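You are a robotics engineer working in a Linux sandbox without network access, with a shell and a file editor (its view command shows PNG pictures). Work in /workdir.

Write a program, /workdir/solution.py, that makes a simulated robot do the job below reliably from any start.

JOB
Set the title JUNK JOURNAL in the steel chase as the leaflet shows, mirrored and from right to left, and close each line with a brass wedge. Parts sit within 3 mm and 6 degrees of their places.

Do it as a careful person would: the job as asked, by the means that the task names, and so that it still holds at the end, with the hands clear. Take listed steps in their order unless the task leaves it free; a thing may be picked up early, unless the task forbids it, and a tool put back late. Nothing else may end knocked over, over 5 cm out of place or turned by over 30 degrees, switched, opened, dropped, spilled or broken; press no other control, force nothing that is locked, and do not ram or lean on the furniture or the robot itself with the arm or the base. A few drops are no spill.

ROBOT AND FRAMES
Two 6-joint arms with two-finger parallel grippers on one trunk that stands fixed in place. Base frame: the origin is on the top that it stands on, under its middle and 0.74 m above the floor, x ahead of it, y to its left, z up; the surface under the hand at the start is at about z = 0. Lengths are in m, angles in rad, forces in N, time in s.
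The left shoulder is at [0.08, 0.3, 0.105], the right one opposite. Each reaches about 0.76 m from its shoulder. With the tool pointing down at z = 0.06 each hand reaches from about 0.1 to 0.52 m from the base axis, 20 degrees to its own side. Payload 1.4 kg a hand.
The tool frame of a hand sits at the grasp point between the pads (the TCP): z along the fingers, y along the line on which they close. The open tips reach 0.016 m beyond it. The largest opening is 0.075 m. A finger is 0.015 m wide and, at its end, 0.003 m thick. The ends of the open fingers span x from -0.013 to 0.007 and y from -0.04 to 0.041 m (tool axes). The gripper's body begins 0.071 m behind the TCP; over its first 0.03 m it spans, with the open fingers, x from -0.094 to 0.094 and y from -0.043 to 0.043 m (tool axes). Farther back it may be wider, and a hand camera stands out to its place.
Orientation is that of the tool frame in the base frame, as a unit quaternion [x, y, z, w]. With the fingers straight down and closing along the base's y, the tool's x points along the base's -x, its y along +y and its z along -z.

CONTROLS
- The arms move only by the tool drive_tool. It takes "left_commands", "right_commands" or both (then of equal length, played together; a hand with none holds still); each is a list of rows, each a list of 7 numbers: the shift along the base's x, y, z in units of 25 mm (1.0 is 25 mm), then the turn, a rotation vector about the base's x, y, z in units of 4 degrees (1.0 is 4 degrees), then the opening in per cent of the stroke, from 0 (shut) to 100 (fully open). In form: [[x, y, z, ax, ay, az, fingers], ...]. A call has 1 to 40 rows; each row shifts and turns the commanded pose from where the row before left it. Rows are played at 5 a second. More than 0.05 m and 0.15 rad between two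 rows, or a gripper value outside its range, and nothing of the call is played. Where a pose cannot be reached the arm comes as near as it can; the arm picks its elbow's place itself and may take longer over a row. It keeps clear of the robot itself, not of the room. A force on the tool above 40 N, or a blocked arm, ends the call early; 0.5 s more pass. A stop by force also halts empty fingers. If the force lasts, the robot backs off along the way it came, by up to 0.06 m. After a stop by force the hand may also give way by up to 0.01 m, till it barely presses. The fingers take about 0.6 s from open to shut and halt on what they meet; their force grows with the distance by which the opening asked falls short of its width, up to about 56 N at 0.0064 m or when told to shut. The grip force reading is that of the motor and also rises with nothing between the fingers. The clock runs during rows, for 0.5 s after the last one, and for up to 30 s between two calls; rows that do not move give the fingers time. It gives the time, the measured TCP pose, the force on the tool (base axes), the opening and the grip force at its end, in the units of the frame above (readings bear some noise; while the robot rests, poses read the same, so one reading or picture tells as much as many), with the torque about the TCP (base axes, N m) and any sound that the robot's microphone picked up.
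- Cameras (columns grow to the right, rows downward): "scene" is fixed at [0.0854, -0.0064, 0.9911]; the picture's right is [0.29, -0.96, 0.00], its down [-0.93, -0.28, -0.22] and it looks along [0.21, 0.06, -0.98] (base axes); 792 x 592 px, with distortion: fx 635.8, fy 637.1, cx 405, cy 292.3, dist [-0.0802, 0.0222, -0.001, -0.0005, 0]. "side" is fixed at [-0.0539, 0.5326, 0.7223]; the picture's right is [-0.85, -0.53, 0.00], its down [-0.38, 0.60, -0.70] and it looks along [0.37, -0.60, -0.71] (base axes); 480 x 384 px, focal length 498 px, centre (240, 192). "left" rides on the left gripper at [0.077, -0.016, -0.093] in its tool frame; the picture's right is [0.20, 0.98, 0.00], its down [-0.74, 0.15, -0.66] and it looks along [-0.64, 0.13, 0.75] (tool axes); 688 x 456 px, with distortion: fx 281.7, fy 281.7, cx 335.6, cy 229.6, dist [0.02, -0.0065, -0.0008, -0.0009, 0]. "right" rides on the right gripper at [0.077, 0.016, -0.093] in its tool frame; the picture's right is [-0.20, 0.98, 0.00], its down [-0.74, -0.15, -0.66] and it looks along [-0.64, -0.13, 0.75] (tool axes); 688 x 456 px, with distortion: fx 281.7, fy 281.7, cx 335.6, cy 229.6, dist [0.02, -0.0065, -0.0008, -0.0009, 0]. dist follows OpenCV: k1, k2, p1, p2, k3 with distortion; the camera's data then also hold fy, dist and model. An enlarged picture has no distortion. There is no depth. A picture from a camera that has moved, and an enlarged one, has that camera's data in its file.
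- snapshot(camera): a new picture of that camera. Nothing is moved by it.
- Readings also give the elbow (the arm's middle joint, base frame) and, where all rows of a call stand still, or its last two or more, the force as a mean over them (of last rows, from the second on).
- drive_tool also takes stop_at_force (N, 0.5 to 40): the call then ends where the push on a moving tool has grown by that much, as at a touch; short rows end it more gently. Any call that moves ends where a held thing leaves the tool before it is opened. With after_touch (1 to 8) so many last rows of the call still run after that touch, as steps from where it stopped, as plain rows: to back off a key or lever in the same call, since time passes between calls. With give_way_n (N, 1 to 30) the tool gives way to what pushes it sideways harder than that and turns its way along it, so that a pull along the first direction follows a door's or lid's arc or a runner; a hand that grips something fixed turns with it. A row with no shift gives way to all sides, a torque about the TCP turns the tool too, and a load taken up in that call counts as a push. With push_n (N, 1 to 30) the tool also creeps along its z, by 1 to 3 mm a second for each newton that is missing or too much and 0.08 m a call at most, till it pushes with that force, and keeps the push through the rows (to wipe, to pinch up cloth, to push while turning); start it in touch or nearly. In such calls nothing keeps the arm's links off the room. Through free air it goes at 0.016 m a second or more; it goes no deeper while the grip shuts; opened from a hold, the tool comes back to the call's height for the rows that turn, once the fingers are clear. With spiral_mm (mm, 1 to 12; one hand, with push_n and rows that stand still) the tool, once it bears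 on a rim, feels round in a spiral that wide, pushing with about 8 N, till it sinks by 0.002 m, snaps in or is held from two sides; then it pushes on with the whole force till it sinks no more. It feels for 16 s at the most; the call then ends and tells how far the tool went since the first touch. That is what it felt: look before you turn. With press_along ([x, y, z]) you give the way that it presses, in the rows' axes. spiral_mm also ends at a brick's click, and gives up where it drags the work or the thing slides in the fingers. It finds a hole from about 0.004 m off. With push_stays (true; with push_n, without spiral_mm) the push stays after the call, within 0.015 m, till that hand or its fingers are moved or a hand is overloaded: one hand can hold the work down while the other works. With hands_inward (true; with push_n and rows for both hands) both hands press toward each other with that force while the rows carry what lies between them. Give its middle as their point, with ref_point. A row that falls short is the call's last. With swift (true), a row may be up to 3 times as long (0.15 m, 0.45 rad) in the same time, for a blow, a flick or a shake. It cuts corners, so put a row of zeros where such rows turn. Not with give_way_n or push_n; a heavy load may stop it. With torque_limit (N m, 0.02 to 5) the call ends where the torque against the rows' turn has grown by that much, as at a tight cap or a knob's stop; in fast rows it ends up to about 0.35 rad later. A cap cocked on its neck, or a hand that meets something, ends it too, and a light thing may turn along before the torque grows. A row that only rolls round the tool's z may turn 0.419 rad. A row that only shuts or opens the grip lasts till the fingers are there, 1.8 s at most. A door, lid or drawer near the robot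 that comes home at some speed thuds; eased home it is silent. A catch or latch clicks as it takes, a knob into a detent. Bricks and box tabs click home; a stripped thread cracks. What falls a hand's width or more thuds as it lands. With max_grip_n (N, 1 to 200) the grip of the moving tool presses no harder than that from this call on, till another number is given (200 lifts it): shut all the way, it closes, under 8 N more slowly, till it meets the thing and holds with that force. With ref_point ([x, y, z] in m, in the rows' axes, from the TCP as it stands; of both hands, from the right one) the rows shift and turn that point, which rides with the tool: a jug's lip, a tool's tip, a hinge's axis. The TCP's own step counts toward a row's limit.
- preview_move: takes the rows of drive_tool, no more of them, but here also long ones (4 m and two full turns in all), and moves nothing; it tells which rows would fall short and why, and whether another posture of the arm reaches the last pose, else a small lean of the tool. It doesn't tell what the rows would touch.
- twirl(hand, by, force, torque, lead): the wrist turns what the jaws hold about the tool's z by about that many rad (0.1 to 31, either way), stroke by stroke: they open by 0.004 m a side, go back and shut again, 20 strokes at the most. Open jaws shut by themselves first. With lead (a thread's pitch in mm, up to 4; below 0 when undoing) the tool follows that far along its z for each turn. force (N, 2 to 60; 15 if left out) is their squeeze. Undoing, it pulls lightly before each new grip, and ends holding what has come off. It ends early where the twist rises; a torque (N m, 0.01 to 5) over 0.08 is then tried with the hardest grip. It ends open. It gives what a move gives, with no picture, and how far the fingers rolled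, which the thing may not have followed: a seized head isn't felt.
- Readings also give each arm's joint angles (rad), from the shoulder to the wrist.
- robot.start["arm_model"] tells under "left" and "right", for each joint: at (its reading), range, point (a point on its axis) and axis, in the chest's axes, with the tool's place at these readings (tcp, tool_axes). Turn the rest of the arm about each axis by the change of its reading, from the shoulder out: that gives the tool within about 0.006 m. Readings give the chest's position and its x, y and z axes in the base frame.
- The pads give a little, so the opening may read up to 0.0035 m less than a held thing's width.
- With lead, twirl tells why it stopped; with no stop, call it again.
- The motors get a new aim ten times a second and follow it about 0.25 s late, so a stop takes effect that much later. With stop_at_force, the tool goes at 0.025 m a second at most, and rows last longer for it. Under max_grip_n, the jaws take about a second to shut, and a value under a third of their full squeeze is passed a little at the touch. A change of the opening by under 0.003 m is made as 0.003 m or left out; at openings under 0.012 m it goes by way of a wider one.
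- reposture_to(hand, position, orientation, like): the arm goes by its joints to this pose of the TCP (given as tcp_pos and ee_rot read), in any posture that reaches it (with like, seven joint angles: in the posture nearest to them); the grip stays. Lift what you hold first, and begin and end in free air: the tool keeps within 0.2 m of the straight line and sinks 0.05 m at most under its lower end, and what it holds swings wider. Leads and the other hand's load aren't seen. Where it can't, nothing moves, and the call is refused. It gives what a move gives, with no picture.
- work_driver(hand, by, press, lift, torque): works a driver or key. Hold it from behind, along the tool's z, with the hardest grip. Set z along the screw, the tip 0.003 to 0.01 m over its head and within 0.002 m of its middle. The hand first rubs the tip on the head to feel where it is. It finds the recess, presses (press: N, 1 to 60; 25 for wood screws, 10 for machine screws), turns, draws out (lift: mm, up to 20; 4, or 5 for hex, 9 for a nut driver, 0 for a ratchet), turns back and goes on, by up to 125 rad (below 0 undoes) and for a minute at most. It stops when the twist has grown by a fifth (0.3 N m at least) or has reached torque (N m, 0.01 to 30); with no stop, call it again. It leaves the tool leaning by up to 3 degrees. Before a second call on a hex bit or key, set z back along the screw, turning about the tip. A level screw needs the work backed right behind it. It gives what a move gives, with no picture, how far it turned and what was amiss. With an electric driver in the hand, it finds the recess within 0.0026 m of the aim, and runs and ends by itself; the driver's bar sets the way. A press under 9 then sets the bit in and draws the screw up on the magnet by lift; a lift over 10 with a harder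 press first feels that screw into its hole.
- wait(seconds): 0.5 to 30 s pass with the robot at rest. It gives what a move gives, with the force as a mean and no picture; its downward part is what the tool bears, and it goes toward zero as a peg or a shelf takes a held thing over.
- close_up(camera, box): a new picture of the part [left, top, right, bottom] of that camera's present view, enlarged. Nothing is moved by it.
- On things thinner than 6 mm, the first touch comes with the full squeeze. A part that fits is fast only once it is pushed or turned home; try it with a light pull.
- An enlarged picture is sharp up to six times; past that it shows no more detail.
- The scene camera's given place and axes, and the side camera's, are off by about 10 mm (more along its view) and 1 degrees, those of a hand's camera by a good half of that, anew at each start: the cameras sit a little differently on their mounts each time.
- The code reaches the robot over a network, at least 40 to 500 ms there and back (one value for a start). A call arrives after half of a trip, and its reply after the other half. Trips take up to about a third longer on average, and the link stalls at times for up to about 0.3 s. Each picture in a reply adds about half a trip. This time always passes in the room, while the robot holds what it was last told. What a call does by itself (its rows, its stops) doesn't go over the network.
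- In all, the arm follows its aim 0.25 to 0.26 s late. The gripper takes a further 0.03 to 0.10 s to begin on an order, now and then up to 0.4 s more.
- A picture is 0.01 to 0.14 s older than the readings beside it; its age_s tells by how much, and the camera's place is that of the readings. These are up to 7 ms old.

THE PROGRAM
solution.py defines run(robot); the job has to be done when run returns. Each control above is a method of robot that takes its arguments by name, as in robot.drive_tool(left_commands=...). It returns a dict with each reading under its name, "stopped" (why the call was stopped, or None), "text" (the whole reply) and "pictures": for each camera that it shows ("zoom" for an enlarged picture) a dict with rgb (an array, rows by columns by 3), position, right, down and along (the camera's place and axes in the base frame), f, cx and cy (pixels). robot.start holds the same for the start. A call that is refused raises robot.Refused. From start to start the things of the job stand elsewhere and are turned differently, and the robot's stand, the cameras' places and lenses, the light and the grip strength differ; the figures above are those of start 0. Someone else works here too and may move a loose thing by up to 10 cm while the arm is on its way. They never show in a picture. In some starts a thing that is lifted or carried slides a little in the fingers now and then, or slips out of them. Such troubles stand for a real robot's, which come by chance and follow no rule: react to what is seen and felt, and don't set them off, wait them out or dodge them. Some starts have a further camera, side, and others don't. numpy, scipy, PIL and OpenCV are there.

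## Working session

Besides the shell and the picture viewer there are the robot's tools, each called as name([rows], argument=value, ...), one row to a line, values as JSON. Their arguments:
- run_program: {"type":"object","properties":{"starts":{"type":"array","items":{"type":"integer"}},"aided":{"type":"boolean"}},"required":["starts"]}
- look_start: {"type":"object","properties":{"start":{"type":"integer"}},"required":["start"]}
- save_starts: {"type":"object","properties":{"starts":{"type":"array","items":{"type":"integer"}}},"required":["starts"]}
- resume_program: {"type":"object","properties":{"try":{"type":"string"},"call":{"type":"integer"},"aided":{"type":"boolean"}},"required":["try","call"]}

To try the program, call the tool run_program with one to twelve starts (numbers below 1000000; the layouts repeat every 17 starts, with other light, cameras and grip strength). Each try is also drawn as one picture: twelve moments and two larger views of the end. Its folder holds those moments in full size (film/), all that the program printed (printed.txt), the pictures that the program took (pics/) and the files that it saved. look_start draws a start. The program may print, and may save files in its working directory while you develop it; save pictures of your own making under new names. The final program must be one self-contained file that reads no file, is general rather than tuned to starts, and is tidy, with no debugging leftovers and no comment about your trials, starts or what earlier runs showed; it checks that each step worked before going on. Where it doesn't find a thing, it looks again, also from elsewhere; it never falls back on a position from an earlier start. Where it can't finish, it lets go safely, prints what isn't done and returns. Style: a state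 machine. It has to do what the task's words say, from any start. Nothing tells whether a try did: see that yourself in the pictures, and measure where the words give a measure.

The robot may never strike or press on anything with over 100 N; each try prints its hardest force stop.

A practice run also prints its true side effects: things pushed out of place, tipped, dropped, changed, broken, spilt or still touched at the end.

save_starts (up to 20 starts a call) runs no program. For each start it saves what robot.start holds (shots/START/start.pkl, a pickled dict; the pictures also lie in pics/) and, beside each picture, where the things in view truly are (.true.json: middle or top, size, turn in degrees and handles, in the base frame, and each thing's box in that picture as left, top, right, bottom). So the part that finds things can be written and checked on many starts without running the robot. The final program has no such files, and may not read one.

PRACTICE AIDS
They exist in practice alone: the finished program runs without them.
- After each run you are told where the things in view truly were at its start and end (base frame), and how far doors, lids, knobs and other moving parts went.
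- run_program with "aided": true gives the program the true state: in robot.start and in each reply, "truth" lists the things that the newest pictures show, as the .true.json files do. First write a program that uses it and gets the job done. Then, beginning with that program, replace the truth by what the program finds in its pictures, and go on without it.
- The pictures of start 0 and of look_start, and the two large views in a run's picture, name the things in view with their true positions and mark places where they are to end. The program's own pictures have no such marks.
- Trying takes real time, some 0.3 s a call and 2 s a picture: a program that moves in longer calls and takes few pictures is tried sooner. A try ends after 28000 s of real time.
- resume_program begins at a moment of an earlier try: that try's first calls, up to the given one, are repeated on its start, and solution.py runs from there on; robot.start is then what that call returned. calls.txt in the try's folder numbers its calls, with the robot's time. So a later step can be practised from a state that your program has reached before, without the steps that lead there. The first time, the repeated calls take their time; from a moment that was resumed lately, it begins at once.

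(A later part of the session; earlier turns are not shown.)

View /workdir/pics/ov.png

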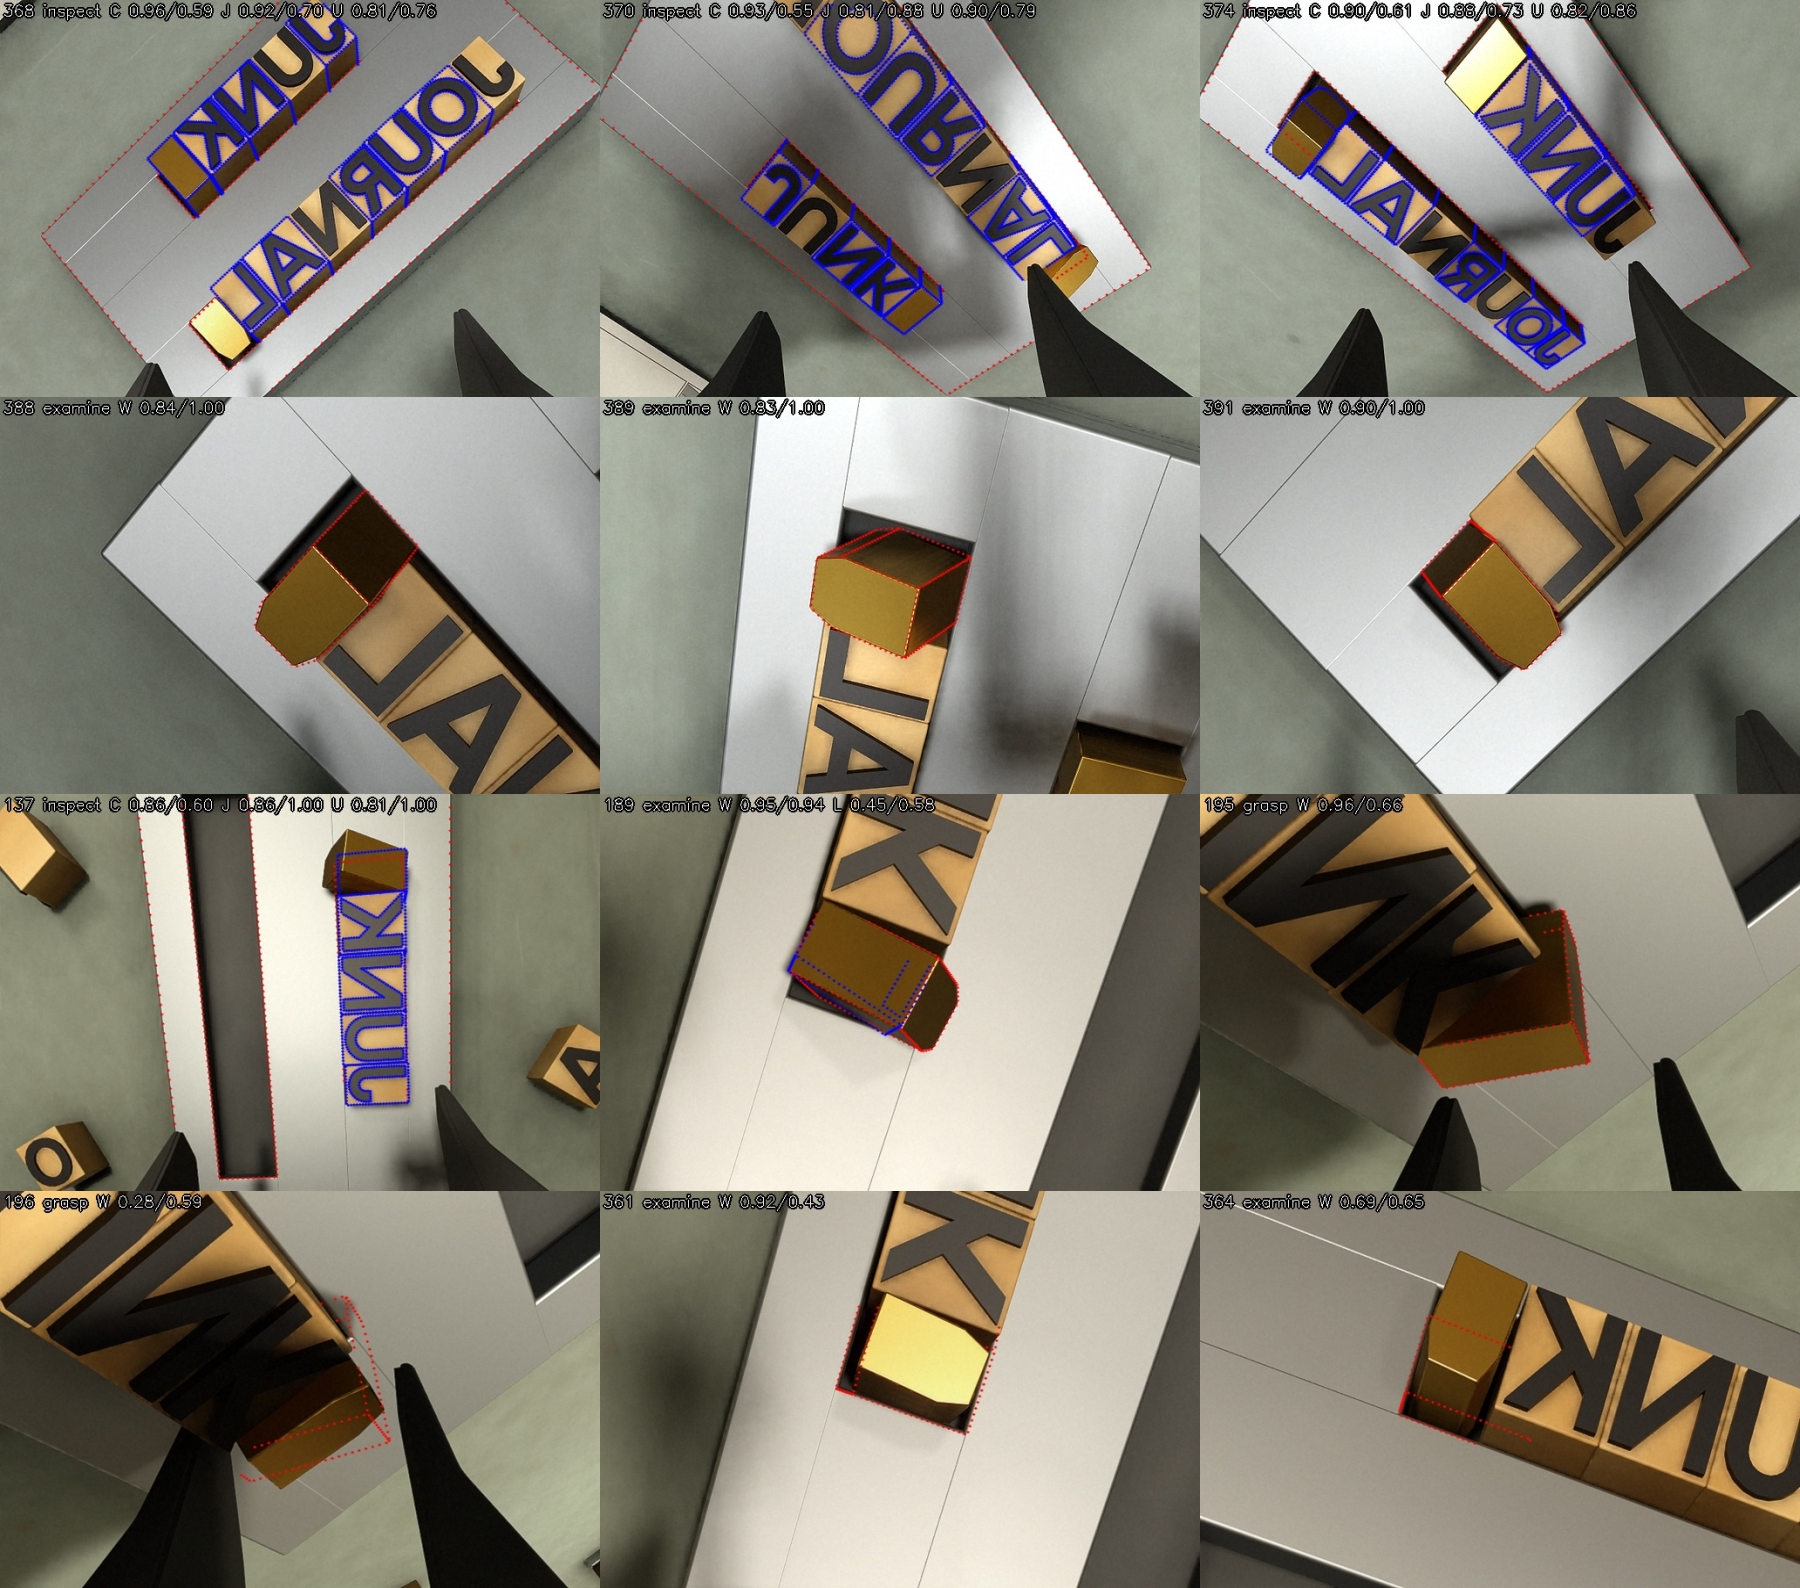

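```bash
cd /workdir && wc -l src/*.py && cat src/10_head.py src/20_shapes.py
```

```text
   83 src/10_head.py
  152 src/20_shapes.py
  251 src/30_view.py
  103 src/40_chain.py
  191 src/50_arm.py
  298 src/60_plan.py
  189 src/65_bench.py
  532 src/70_job.py
 1799 total
"""Sets JUNK JOURNAL in the chase, mirrored and from right to left, and wedges both lines."""
from collections import Counter, namedtuple
from contextlib import suppress
from dataclasses import dataclass
from functools import partial
from itertools import product

import cv2
import numpy as np
from numpy.linalg import inv, norm
from scipy.spatial.transform import Rotation

MM = 1e-3
DEG = np.pi / 180
X, Y, Z = np.eye(3)

# The job, in the chase's frame: x runs against the lines, y is the letters' "up", z = 0 is the table.
WEDGE = "W"
CHASE_SIZE = np.array([210, 125, 16]) * MM
RIM = CHASE_SIZE[2]
FLOOR = 8 * MM
ROUNDING = 0.9 * MM
SLOT_WIDTH = 27.45 * MM
Line = namedtuple("Line", "text y half_length")
LINES = (Line("JUNK", 30.25 * MM, 48.1 * MM), Line("JOURNAL", -30.25 * MM, 80 * MM))
WIDTH = dict(J=15.95 * MM, U=19.55 * MM, N=21.9 * MM, K=20.75 * MM, O=23.05 * MM,
             R=18.35 * MM, A=24.35 * MM, L=17.1 * MM, W=14 * MM)
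DEPTH = 25.35 * MM
BODY = 21.7 * MM
RELIEF = 1.55 * MM
SYMMETRIC = "NOW"


# ---------------------------------------------------------------- poses

def pose(shift=(0, 0, 0), turn=(0, 0, 0)):
    """The 4x4 pose with this position and rotation vector."""
    T = np.eye(4)
    T[:3, :3] = cv2.Rodrigues(np.array(turn, float))[0]
    T[:3, 3] = shift
    return T


def nudge(six):
    return pose(six[:3], six[3:])


def six_of(T):
    return np.r_[T[:3, 3], Rotation.from_matrix(T[:3, :3]).as_rotvec()]


def carry(T, points):
    return np.asarray(points) @ T[:3, :3].T + T[:3, 3]


def yaw_of(T):
    return np.arctan2(T[1, 0] - T[0, 1], T[0, 0] + T[1, 1])


def tilt_of(T):
    return np.arccos(np.clip(T[2, 2], -1, 1))


def upright(T, z=0.0):
    return pose([T[0, 3], T[1, 3], z], Z * yaw_of(T))


def wrap(angle):
    return (angle + np.pi) % (2 * np.pi) - np.pi


def is_near(point, others, distance=12 * MM):
    return any(norm((point - other)[:2]) < distance for other in others)


def is_within(error, *limits):
    """Whether an error of position and turn keeps to limits in millimetres and degrees."""
    return all(abs(value) < limit * scale for value, limit, scale in zip(error, limits, [MM] * 3 + [DEG] * 3))


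def unit(v):
    return v / np.maximum(norm(v, axis=-1, keepdims=True), 1e-12)


# ---------------------------------------------------------------- shapes

def arc(x, y, rx, ry, first, last):
    angles = np.linspace(first, last, 2 + abs(last - first) // 12) * DEG
    return list(zip(x + rx * np.cos(angles), y + ry * np.sin(angles)))


# Outlines of the mirrored letters, 23 units high: the outer ring first, then the hole.
GLYPH_UNIT = 0.993 * MM
GLYPHS = dict(
    J=[[(-6.8, 11.5), *arc(0, -4.7, 6.8, 6.8, 180, 360), (6.8, -2.8), (2.6, -2.8),
        *arc(0, -4.7, 2.6, 2.6, 360, 180), (-2.6, 11.5)]],
    U=[[(-8.6, 11.5), *arc(0, -2.9, 8.6, 8.6, 180, 360), (8.6, 11.5), (4.4, 11.5),
        *arc(0, -2.9, 4.4, 4.4, 360, 180), (-4.4, 11.5)]],
    N=[[(-9.75, 11.5), (-9.75, -11.5), (-5, -11.5), (5.55, 4.4), (5.55, -11.5), (9.75, -11.5),
        (9.75, 11.5), (5, 11.5), (-5.55, -4.4), (-5.55, 11.5)]],
    K=[[(9.2, 11.5), (5, 11.5), (5, 1.6), (-3.6, 11.5), (-9.2, 11.5), (-1.2, 2.2), (-9.2, -11.5),
        (-4.3, -11.5), (1.7, -1.2), (5, -5), (5, -11.5), (9.2, -11.5)]],
    O=[arc(0, 0, 10.35, 11.5, 0, 348), arc(0, 0, 6.15, 7.3, 348, 0)],
    R=[[(8.05, 11.5), *arc(-0.8, 4.25, 7.25, 7.25, 90, 248), (-8.05, -11.5), (-3.3, -11.5), (1.2, -3),
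        (3.85, -3), (3.85, -11.5), (8.05, -11.5)],
       [(3.85, 1.2), *arc(-0.8, 4.25, 3.05, 3.05, 270, 90), (3.85, 7.3)]],
    A=[[(-2.6, 11.5), (-11.05, -11.5), (-6.65, -11.5), (-5, -7), (5, -7), (6.65, -11.5), (11.05, -11.5),
        (2.6, 11.5)],
       [(0, 6.6), (3.45, -2.8), (-3.45, -2.8)]],
    L=[[(7.35, 11.5), (3.15, 11.5), (3.15, -7.3), (-7.35, -7.3), (-7.35, -11.5), (7.35, -11.5)]])

# Points on edges, the edges' directions, and the way to their warm or bright side (zero: either).
Outline = namedtuple("Outline", "points along side")


def trace(corners, spacing, closed=True):
    """Evenly spaced points on a polyline and its direction at each."""
    corners = np.array([*corners, corners[0]] if closed else corners, float)
    legs = np.diff(corners, axis=0)
    ends = np.r_[0, np.cumsum(norm(legs, axis=1))]
    count = max(1, round(ends[-1] / spacing))
    way = (np.arange(count) + 0.5) / count * ends[-1]
    leg = np.searchsorted(ends, way) - 1
    along = unit(legs)[leg]
    return corners[leg] + along * (way - ends[leg])[:, None], along


def stack(pieces):
    return [np.concatenate(column) for column in zip(*pieces)]


def rectangle(x, y, half_x, half_y, z):
    return [(x + i * half_x, y + j * half_y, z) for i, j in ((-1, -1), (1, -1), (1, 1), (-1, 1))]


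def corners_of(size):
    """The corners of a box that stands on the origin."""
    return np.array([corner for z in (0, size[2]) for corner in rectangle(0, 0, *size[:2] / 2, z)])


def centre_of(T):
    """The middle of a part that has the pose T."""
    return carry(T, Z * BODY / 2)


class PartShape:
    """A letter block or a wedge; its frame is in the middle of its foot."""
    cue = "warmth"
    grain = 0.9 * MM
    level = BODY

    def __init__(self, kind):
        self.kind = kind
        half = WIDTH[kind] / 2
        self.size = np.array([2 * half, DEPTH, BODY + (kind != WEDGE) * RELIEF])
        flank = [(half, 0), (half, BODY)]
        if kind == WEDGE:
            flank = [(half - 2 * MM, 0), (half, 5 * MM), (half, BODY)]
        profile = np.array([(x, 0, z) for x, z in flank] + [(-x, 0, z) for x, z in flank[::-1]])
        following = np.roll(profile, -1, axis=0)
        normals = unit(np.cross(following - profile, Y)) * -1
        edges = []
        for k, (a, b) in enumerate(zip(profile, following)):
            out = Y * DEPTH / 2
            edges += [(a + out, b + out, normals[k], Y), (a - out, b - out, normals[k], -Y),
                      (a - out, a + out, normals[k], normals[k - 1])]
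        pieces = []
        for a, b, first, second in edges:
            points, along = trace([a, b], 1.2 * MM, closed=False)
            pieces.append((points, along, np.tile([first, second], (len(points), 1, 1))))
        self.points, self.along, self.faces = stack(pieces)
        self.glyph = stack([trace([(x * GLYPH_UNIT, y * GLYPH_UNIT, BODY) for x, y in ring], MM)
                            for ring in GLYPHS[kind]]) if kind != WEDGE else None

    def outline(self, eye):
        facing = np.einsum("nfk,nk->nf", self.faces, unit(eye - self.points)) > 0.03
        shown = facing.any(axis=1)
        is_border = ~facing.all(axis=1) & (self.kind != WEDGE)
        side = (Z * BODY / 2 - self.points) * is_border[:, None]
        pieces = [(self.points[shown], self.along[shown], side[shown])]
        if self.glyph and unit(eye - Z * BODY)[2] > 0.2:
            points, along = self.glyph
            outward = np.cross(along, Z)
            is_far = np.sum(outward * (eye - points), axis=1) < 0
            pieces.append((points + np.outer(is_far, Z * RELIEF), along, outward))
        return Outline(*stack(pieces))


class HeldShape:
    """A part with the pose `held` in another frame, such as the hand's."""
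    cue, grain, level = PartShape.cue, PartShape.grain, 0

    def __init__(self, shape, held):
        self.shape, self.held = shape, held

    def outline(self, eye):
        points, along, side = self.shape.outline(carry(inv(self.held), eye))
        return Outline(carry(self.held, points), along @ self.held[:3, :3].T, side @ self.held[:3, :3].T)


class ChaseShape:
    """The chase's top edges. They are rounded, so where they appear depends on the point of view."""
    cue, grain, level = "brightness", 2 * MM, RIM

    def __init__(self):
        points, along = trace(rectangle(0, 0, *CHASE_SIZE[:2] / 2, RIM), 4 * MM)
        pieces = [(points, along, 0 * along, np.cross(along, Z))]
        for line in LINES:
            points, along = trace(rectangle(0, line.y, line.half_length, SLOT_WIDTH / 2, RIM), 2.5 * MM)
            pieces.append((points, along, np.cross(along, Z), np.cross(Z, along)))
        corners, self.along, self.side, self.walls = stack(pieces)
        self.cores = corners - ROUNDING * (self.walls + Z)

    def outline(self, eye):
        ray = eye - self.cores
        angle = np.arctan2(-np.sum(ray * self.walls, axis=1), ray[:, 2]).clip(0)[:, None]
        points = self.cores + ROUNDING * (np.cos(angle) * self.walls + np.sin(angle) * Z)
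        return Outline(points, self.along, self.side)


def chase_walls():
    """The chase's bars and the ends of its slots as boxes (pose, size)."""
    length, width, _ = CHASE_SIZE
    sides = sorted([-width / 2, width / 2] + [line.y + k * SLOT_WIDTH / 2 for line in LINES for k in (-1, 1)])
    for low, high in zip(sides[::2], sides[1::2]):
        yield pose(Y * (low + high) / 2), np.array([length, high - low, RIM])
    for line, sign in product(LINES, (-1, 1)):
        middle = sign * (length / 2 + line.half_length) / 2
        yield pose([middle, line.y, 0]), np.array([length / 2 - line.half_length, SLOT_WIDTH, RIM])


SHAPES = {kind: PartShape(kind) for kind in WIDTH}
CHASE = ChaseShape()
WALLS = list(chase_walls())
```

```bash
cd /workdir && cat src/30_view.py src/40_chain.py
```

```text
# ---------------------------------------------------------------- finding shapes in pictures

# A shape, its pose, the share of its visible edges that the picture confirms, and the share visible.
Match = namedtuple("Match", "shape T support seen")


def cue_of(rgb, cue):
    if cue == "warmth":
        return 6 * (rgb[..., 0] - rgb[..., 2]) / (rgb.sum(axis=-1) + 300)
    return np.log(rgb.mean(axis=-1) + 20)


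def reported_pose(picture):
    T = pose(picture["position"])
    axes = np.array([picture["right"], picture["down"], picture["along"]]).T
    T[:3, :3] = Rotation.from_matrix(axes).as_matrix()
    return T


class View:
    """A picture taken from the pose T. Things in `blockers` (pose, size) and `masks` hide edges."""

    def __init__(self, picture, T, blockers=()):
        self.rgb = cv2.GaussianBlur(picture["rgb"].astype(np.float32), (0, 0), 0.7)
        self.size = np.array(self.rgb.shape[1::-1])
        self.focal = np.array([picture["f"], picture.get("fy", picture["f"])])
        self.centre = np.array([picture["cx"], picture["cy"]]) - 0.5
        self.distortion = picture.get("dist")
        self.T = T
        self.masked = np.zeros(self.rgb.shape[:2], np.uint8)
        self.blockers = blockers

    @property
    def eye(self):
        return self.T[:3, 3]

    def project(self, points):
        local = (np.asarray(points) - self.eye) @ self.T[:3, :3]
        x, y = np.moveaxis(local[..., :2] / np.maximum(local[..., 2:], 5 * MM), -1, 0)
        if self.distortion is not None:
            k1, k2, p1, p2, k3 = self.distortion
            r = np.minimum(x * x + y * y, 3)
            gain = 1 + r * (k1 + r * (k2 + r * k3))
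            x, y = (x * gain + 2 * p1 * x * y + p2 * (r + 2 * x * x),
                    y * gain + 2 * p2 * x * y + p1 * (r + 2 * y * y))
        return np.stack([x, y], axis=-1) * self.focal + self.centre

    def pixels_per_metre(self, point):
        return self.focal[0] / max((point - self.eye) @ self.T[:3, 2], 0.02)

    @staticmethod
    def sample(image, pixels):
        return cv2.remap(image, np.clip(pixels, -9, 9999).astype(np.float32), None, cv2.INTER_LINEAR,
                         borderMode=cv2.BORDER_REPLICATE)

    def shows(self, points, margin=3):
        pixels = self.project(points)
        inside = np.all((pixels > margin) & (pixels < self.size - 1 - margin), axis=-1)
        column, row = np.moveaxis(np.clip(pixels, 0, self.size - 1).astype(int), -1, 0)
        return inside & (self.masked[row, column] == 0)

    def mask(self, corners):
        """Hides what lies behind a convex body."""
        hull = cv2.convexHull(np.clip(self.project(corners), -9999, 9999).astype(np.int32))
        cv2.fillConvexPoly(self.masked, hull, 1)
        cv2.polylines(self.masked, [hull], True, 1, int(3 + 1.2 * MM * self.focal[0] / 0.13))

    def unblocked(self, points):
        clear = np.ones(len(points), bool)
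        for T, size in self.blockers:
            start = carry(inv(T), points) - Z * size[2] / 2
            ray = carry(inv(T), self.eye) - Z * size[2] / 2 - start + 1e-9
            ends = np.array([(-size / 2 - start) / ray, (size / 2 - start) / ray])
            clear &= ends.max(axis=0).min(axis=1) < np.maximum(ends.min(axis=0).max(axis=1), 0.01)
        return clear

    def edges_of(self, shape, T):
        """The visible edges of a shape at the pose T, in the base frame."""
        points, along, side = shape.outline(carry(inv(T), self.eye))
        points = carry(T, points)
        keep = self.shows(points) & self.unblocked(points)
        return Outline(points[keep], along[keep] @ T[:3, :3].T, side[keep] @ T[:3, :3].T)

    def flatten(self, plane, half, grain):
        """The picture laid on a plane: a square of 2 * half + 1 cells about its origin."""
        steps = np.arange(-half, half + 1) * grain
        grid = carry(plane, np.stack([*np.meshgrid(steps, steps), np.zeros((len(steps),) * 2)], axis=-1))
        blur = 0.4 * grain * self.pixels_per_metre(plane[:3, 3])
        rgb = cv2.GaussianBlur(self.rgb, (0, 0), blur) if blur > 0.6 else self.rgb
        return self.sample(rgb, self.project(grid)), self.shows(grid, 1)


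def edge_fields(rgb, valid, cue):
    """Per cell the slope of the cue and the doubled direction of any colour edge, both saturating."""
    def slopes(image):
        image = cv2.GaussianBlur(image, (0, 0), 0.8)
        return [cv2.Sobel(image, cv2.CV_32F, *order) / 8 for order in ((1, 0), (0, 1))]

    signed = np.dstack(slopes(cue_of(rgb, cue)))
    signed /= np.sqrt(np.sum(signed ** 2, axis=2, keepdims=True) + 0.08 ** 2)
    gx, gy = slopes(colour_contrast(np.log(rgb + 20)))
    doubled = np.dstack([np.sum(gx * gx - gy * gy, axis=2), np.sum(2 * gx * gy, axis=2)])
    doubled /= np.sum(gx * gx + gy * gy, axis=2, keepdims=True) + 3 * 0.035 ** 2
    return (np.dstack([signed, doubled]) * valid[..., None]).astype(np.float32)


def colour_contrast(rgb):
    """Stresses differences of hue over those of brightness."""
    mean = rgb.mean(axis=-1, keepdims=True)
    return mean + 2.5 * (rgb - mean)


def search(view, guesses, radius, plane=None, grain=None):
    """Slides each guess (shape, pose) along a plane. Returns (score, shape, pose), the best first."""
    shape, T = guesses[0]
    grain = grain or shape.grain
    if plane is None:
        plane = pose(carry(T, Z * shape.level))
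    to_plane = inv(plane)
    eye = carry(to_plane, view.eye)

    def cells(points):
        local = carry(to_plane, points)
        return (eye + (local - eye) * eye[2] / (eye[2] - local[:, 2:]))[:, :2] / grain

    drawings = []
    for shape, T in guesses:
        points, along, side = shape.outline(carry(inv(T), view.eye))
        keep = view.unblocked(carry(T, points)) | (radius > 20 * MM)
        points, along, side = points[keep], along[keep], side[keep]
        at = cells(carry(T, points))
        normal = unit(cells(carry(T, points + 1e-4 * along)) - at)[:, ::-1] * [1, -1]
        sign = np.sign(np.sum(normal * (cells(carry(T, points + 1e-3 * side)) - at), axis=1))[:, None]
        doubled = np.c_[normal[:, 0] ** 2 - normal[:, 1] ** 2, 2 * normal[:, 0] * normal[:, 1]]
        weights = np.c_[0.75 * sign * normal, (1 - 0.75 * abs(sign)) * doubled] / (len(at) + 10)
        drawings.append((np.round(at).astype(int), weights))
    reach = int(radius / grain)
    half = min(max(np.abs(at).max(initial=1) for at, _ in drawings), 200)
    fields = edge_fields(*view.flatten(plane, half + reach, grain), shape.cue)
    results = []
    for (shape, T), (at, weights) in zip(guesses, drawings):
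        kernel = np.zeros((2 * half + 1, 2 * half + 1, 4), np.float32)
        np.add.at(kernel, tuple(np.clip(at + half, 0, 2 * half).T[::-1]), weights)
        _, score, _, cell = cv2.minMaxLoc(cv2.matchTemplate(fields, kernel, cv2.TM_CCORR))
        shift = plane[:3, :2] @ (np.array(cell) - reach) * grain
        results.append((score, shape, pose(shift) @ T))
    return sorted(results, key=lambda result: -result[0])


def nearest_edges(view, edges, cue, reach):
    """For each model point the pixel of the likeliest edge across it, the normal, and if there is one."""
    pixels = view.project(edges.points)
    tangent = unit(view.project(edges.points + 1e-4 * edges.along) - pixels)
    normal = tangent[:, ::-1] * [1, -1]
    sign = np.sign(np.sum(normal * (view.project(edges.points + 1e-3 * edges.side) - pixels), axis=1))
    steps = np.arange(-reach - 3, reach + 3.01, 0.5)
    across = pixels[:, None] + steps[:, None] * normal[:, None]
    profile = sum(view.sample(view.rgb, across + k * tangent[:, None]) for k in (-1.5, 0, 1.5)) / 3
    change = (profile[:, 6:-2] - profile[:, 2:-6]) / (profile.mean(axis=1, keepdims=True) + 20)
    strength = norm(colour_contrast(change), axis=2) / 3 ** 0.5
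    level = cue_of(profile, cue)
    agreement = np.clip(sign[:, None] * (level[:, 8:] - level[:, :-8]) / 0.12, 0, 1)
    agreement[sign == 0] = 1
    steps = steps[4:-4]
    is_peak = (strength[:, 1:-1] >= strength[:, :-2]) & (strength[:, 1:-1] > strength[:, 2:])
    merit = (np.sqrt(strength) * agreement * np.exp(-0.7 * (steps / reach) ** 2))[:, 1:-1] * is_peak
    rows, best = np.arange(len(pixels)), merit.argmax(axis=1) + 1
    before, peak, after = (strength[rows, best + k] for k in (-1, 0, 1))
    offset = steps[best] + 0.25 * (before - after) / np.minimum(before - 2 * peak + after, -1e-6)
    found = (merit.max(axis=1) > 0) & (peak * agreement[rows, best] > 0.05)
    return pixels + np.clip(offset, -99, 99)[:, None] * normal, normal, found


def refine(view, shape, T, spread, prior=None):
    """Fits a shape's edges to the picture's, held to the prior pose with these standard deviations."""
    prior = T if prior is None else prior
    stiffness = np.diag(np.asarray(spread, float) ** -2)
    scale = view.pixels_per_metre(carry(T, Z * shape.level))
    finest = max(2.0, 0.4 * MM * scale)
    for reach in np.geomspace(max(2.5 * shape.grain * scale, 4), finest, 5).tolist() + [finest]:
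        edges = view.edges_of(shape, T)
        if len(edges.points) < 12:
            return Match(shape, T, 0.0, 0.0)
        targets, normal, found = nearest_edges(view, edges, shape.cue, reach)
        points = carry(inv(T), edges.points)
        for _ in range(4):
            error = np.sum((view.project(carry(T, points)) - targets) * normal, axis=1)
            to_camera = inv(view.T) @ T
            local = carry(to_camera, points)
            slope = np.c_[normal, -np.sum(normal * local[:, :2], axis=1) / local[:, 2]]
            slope = slope * view.focal[0] / local[:, 2:] @ to_camera[:3, :3]
            jacobian = np.c_[slope, np.cross(points, slope)]
            weight = found / (1 + (error / (0.4 * reach)) ** 2) ** 2 / (0.5 * reach) ** 2
            information = jacobian.T @ (jacobian * weight[:, None])
            pull = jacobian.T @ (weight * error) + stiffness @ six_of(inv(prior) @ T)
            T = T @ nudge(-np.linalg.solve(information + stiffness, pull))
    seen = len(points) / len(shape.outline(carry(inv(T), view.eye)).points)
    return Match(shape, T, np.mean(found & (np.abs(error) < 0.6 * finest)), seen)


def locate(view, guesses, radius, spread, tries=3, **options):
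    """The best refined match among the guesses."""
    best = search(view, guesses, radius, **options)[:tries]
    return max((refine(view, shape, T, spread) for _, shape, T in best), key=merit_of)


def merit_of(match):
    return match.support * min(1, match.seen / 0.25)


def turns_of(shape, T, degrees):
    return [(shape, pose(T[:3, 3], Z * angle * DEG) @ pose(-T[:3, 3]) @ T) for angle in degrees]


def blobs_in(view, middle, radius):
    """Points on the table where something of a part's size and colour lies, the likeliest first."""
    grain = 2.5 * MM
    half = int(radius / grain)
    plane = pose([middle[0], middle[1], 0.7 * BODY])
    rgb, valid = view.flatten(plane, half, grain)
    ground = cv2.medianBlur(rgb.clip(0, 255).astype(np.uint8), 35).astype(np.float32)
    warmer = cue_of(rgb, "warmth") - cue_of(ground, "warmth")
    unlike = norm(colour_contrast(np.log((rgb + 20) / (ground + 20))), axis=2) / 3 ** 0.5
    distance = np.hypot(*np.mgrid[-14:15, -14:15]) * grain
    core, ring = distance < 11 * MM, np.abs(distance - 28 * MM) < 4 * MM
    score = cv2.filter2D((warmer.clip(0, 0.5) + 0.4 * unlike.clip(0, 0.5)) * valid, -1,
                         core / core.sum() - ring / ring.sum())
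    rows, columns = np.nonzero((score == cv2.dilate(score, np.ones((15, 15)))) & (score > 0.15))
    points = carry(plane, np.c_[columns - half, rows - half, 0 * rows] * grain)
    return [point for point in points[np.argsort(-score[rows, columns])] if 0.05 < point[0] < 0.62]


class Camera:
    """A camera and the pose T that it is believed to have."""

    def __init__(self, robot, name):
        self.robot, self.name = robot, name
        picture = robot.start["pictures"][name]
        self.T, self.merit = reported_pose(picture), 0
        self.lens = View(picture, np.eye(4))

    def look(self, point=None, half=32 * MM, blockers=()):
        """The whole picture, or a close-up that shows `half` metres above and below a point."""
        if point is None:
            return View(self.robot.snapshot(camera=self.name)["pictures"][self.name], self.T, blockers)
        point, size = carry(inv(self.T), point), self.lens.size
        reach = np.clip(size / size[1] * half * self.lens.pixels_per_metre(point), size / 12, size / 2)
        middle = np.clip(self.lens.project(point), reach, size - reach)
        box = [int(v) for v in (*(middle - reach), *(middle + reach))]
        return View(self.robot.close_up(camera=self.name, box=box)["pictures"]["zoom"], self.T, blockers)

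# ---------------------------------------------------------------- the arm's geometry

JOINTS = [0, 1, 3, 4, 5, 6]

# The hand in its tool frame. A finger is a flat plate with a chisel tip; it widens toward -x, and
# the camera looks at it from +x. Its y is counted from the pad.
PAD = np.array([(6.3, 0, 16), (-6.7, 0, 15.5), (-43.2, 0, -40), (6.3, 0, -40)]) * MM
FINGER_BACK = np.array([(6.6, 3, 15), (6.8, 7.6, -11.5), (6.7, 20.7, -43)]) * MM
FINGER_ROOT = np.array([(7, 0, -66), (7, 26, -66), (7, 26, -53), (-57, 26, -66), (-57, 0, -66)]) * MM
HAND_BODY = np.array([(-92, 45, -71), (-92, -45, -71), (8, 50, -66), (8, -50, -66), (94, 28, -90),
                      (94, -28, -90), (78, 28, -76), (78, -28, -76), (45, 0, -88)]) * MM
FULL_OPENING = 75 * MM


def both_fingers(points, opening):
    return [(points + Y * opening / 2) * [1, sign, 1] for sign in (1, -1)]


class FingerShape:
    """The outline of the fully open fingers as their camera sees it."""
    cue, grain, level = "brightness", 1 * MM, 0

    def __init__(self):
        pieces = []
        for corners, bright, spacing in ((PAD[:3], -Y, 2.5 * MM), (FINGER_BACK, Y, 2 * MM),
                                         ([PAD[0], PAD[0] + Y * 2.4 * MM], Z, 0.4 * MM)):
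            for finger, sign in zip(both_fingers(np.array(corners), FULL_OPENING), (1, -1)):
                points, along = trace(finger, spacing, closed=False)
                pieces.append((points, along, np.tile(bright * [1, sign, 1], (len(points), 1))))
        self.edges = Outline(*stack(pieces))

    def outline(self, eye):
        return self.edges


FINGERS = FingerShape()


def turned(axis, angle):
    return cv2.Rodrigues(axis * angle)[0]


def cross(a, b):
    return np.array([a[1] * b[2] - a[2] * b[1], a[2] * b[0] - a[0] * b[2], a[0] * b[1] - a[1] * b[0]])


def angle_about(axis, u, v):
    return np.arctan2(axis @ cross(u, v), u @ v - (axis @ u) * (axis @ v))


class Chain:
    """Kinematics of an arm: a swivel, three parallel hinges, and two wrist axes that meet."""

    def __init__(self, model, chest):
        self.home = np.array(model["at"])[JOINTS]
        self.low, self.high = np.array(model["range"])[JOINTS].T
        self.points = np.array(model["point"])[JOINTS] + chest
        self.axes = unit(np.array(model["axis"], float)[JOINTS])
        self.tool = pose(np.array(model["tcp"]) + chest)
        self.tool[:3, :3] = Rotation.from_matrix(np.array(model["tool_axes"]).T).as_matrix()
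        self.wrist = self.points[5] + self.axes[5] * (self.axes[5] @ (self.points[4] - self.points[5]))
        self.wrist_in_tool = carry(inv(self.tool), self.wrist)
        self.bent = angle_about(self.axes[1], *np.diff(self.points[1:4], axis=0))

    def forward(self, joints):
        T = np.eye(4)
        for axis, point, angle in zip(self.axes, self.points, joints - self.home):
            step = pose(turn=axis * angle)
            step[:3, 3] = point - step[:3, :3] @ point
            T = T @ step
        return T @ self.tool

    def inverse(self, T):
        """The joint angles for a tool pose, limits aside; None if it is too far away."""
        swivel, hinge, _, _, bend, roll = self.axes
        foot, shoulder, elbow, knuckle = self.points[:4]
        wrist = carry(T, self.wrist_in_tool) - foot
        first = angle_about(swivel, self.wrist - foot, wrist)
        back = turned(swivel, -first)
        wrist, rest = back @ wrist + foot, back @ T[:3, :3] @ self.tool[:3, :3].T
        pitch = angle_about(hinge, bend, cross(hinge, rest @ roll) * (bend @ cross(hinge, roll)))
        rest = turned(hinge, -pitch) @ rest
        fifth = angle_about(bend, roll, rest @ roll)
        sixth = angle_about(roll, bend, turned(bend, -fifth) @ rest @ bend)
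        span = wrist - turned(hinge, pitch) @ (self.wrist - knuckle) - shoulder
        upper, fore = elbow - shoulder, knuckle - elbow
        cosine = (span @ span - upper @ upper - fore @ fore) / (2 * norm(upper) * norm(fore))
        if abs(cosine) > 0.98:
            return None
        third = np.copysign(np.arccos(cosine), self.bent) - self.bent
        second = angle_about(hinge, upper + turned(hinge, third) @ fore, span)
        joints = self.home + [first, second, third, pitch - second - third, fifth, sixth]
        middle = (self.low + self.high) / 2
        return middle + wrap(joints - middle)

    def bend(self, joints):
        """How far the elbow is from straight."""
        return abs(self.bent + joints[2] - self.home[2])

    def slack(self, joints):
        return np.min(np.minimum(joints - self.low, self.high - joints))
```

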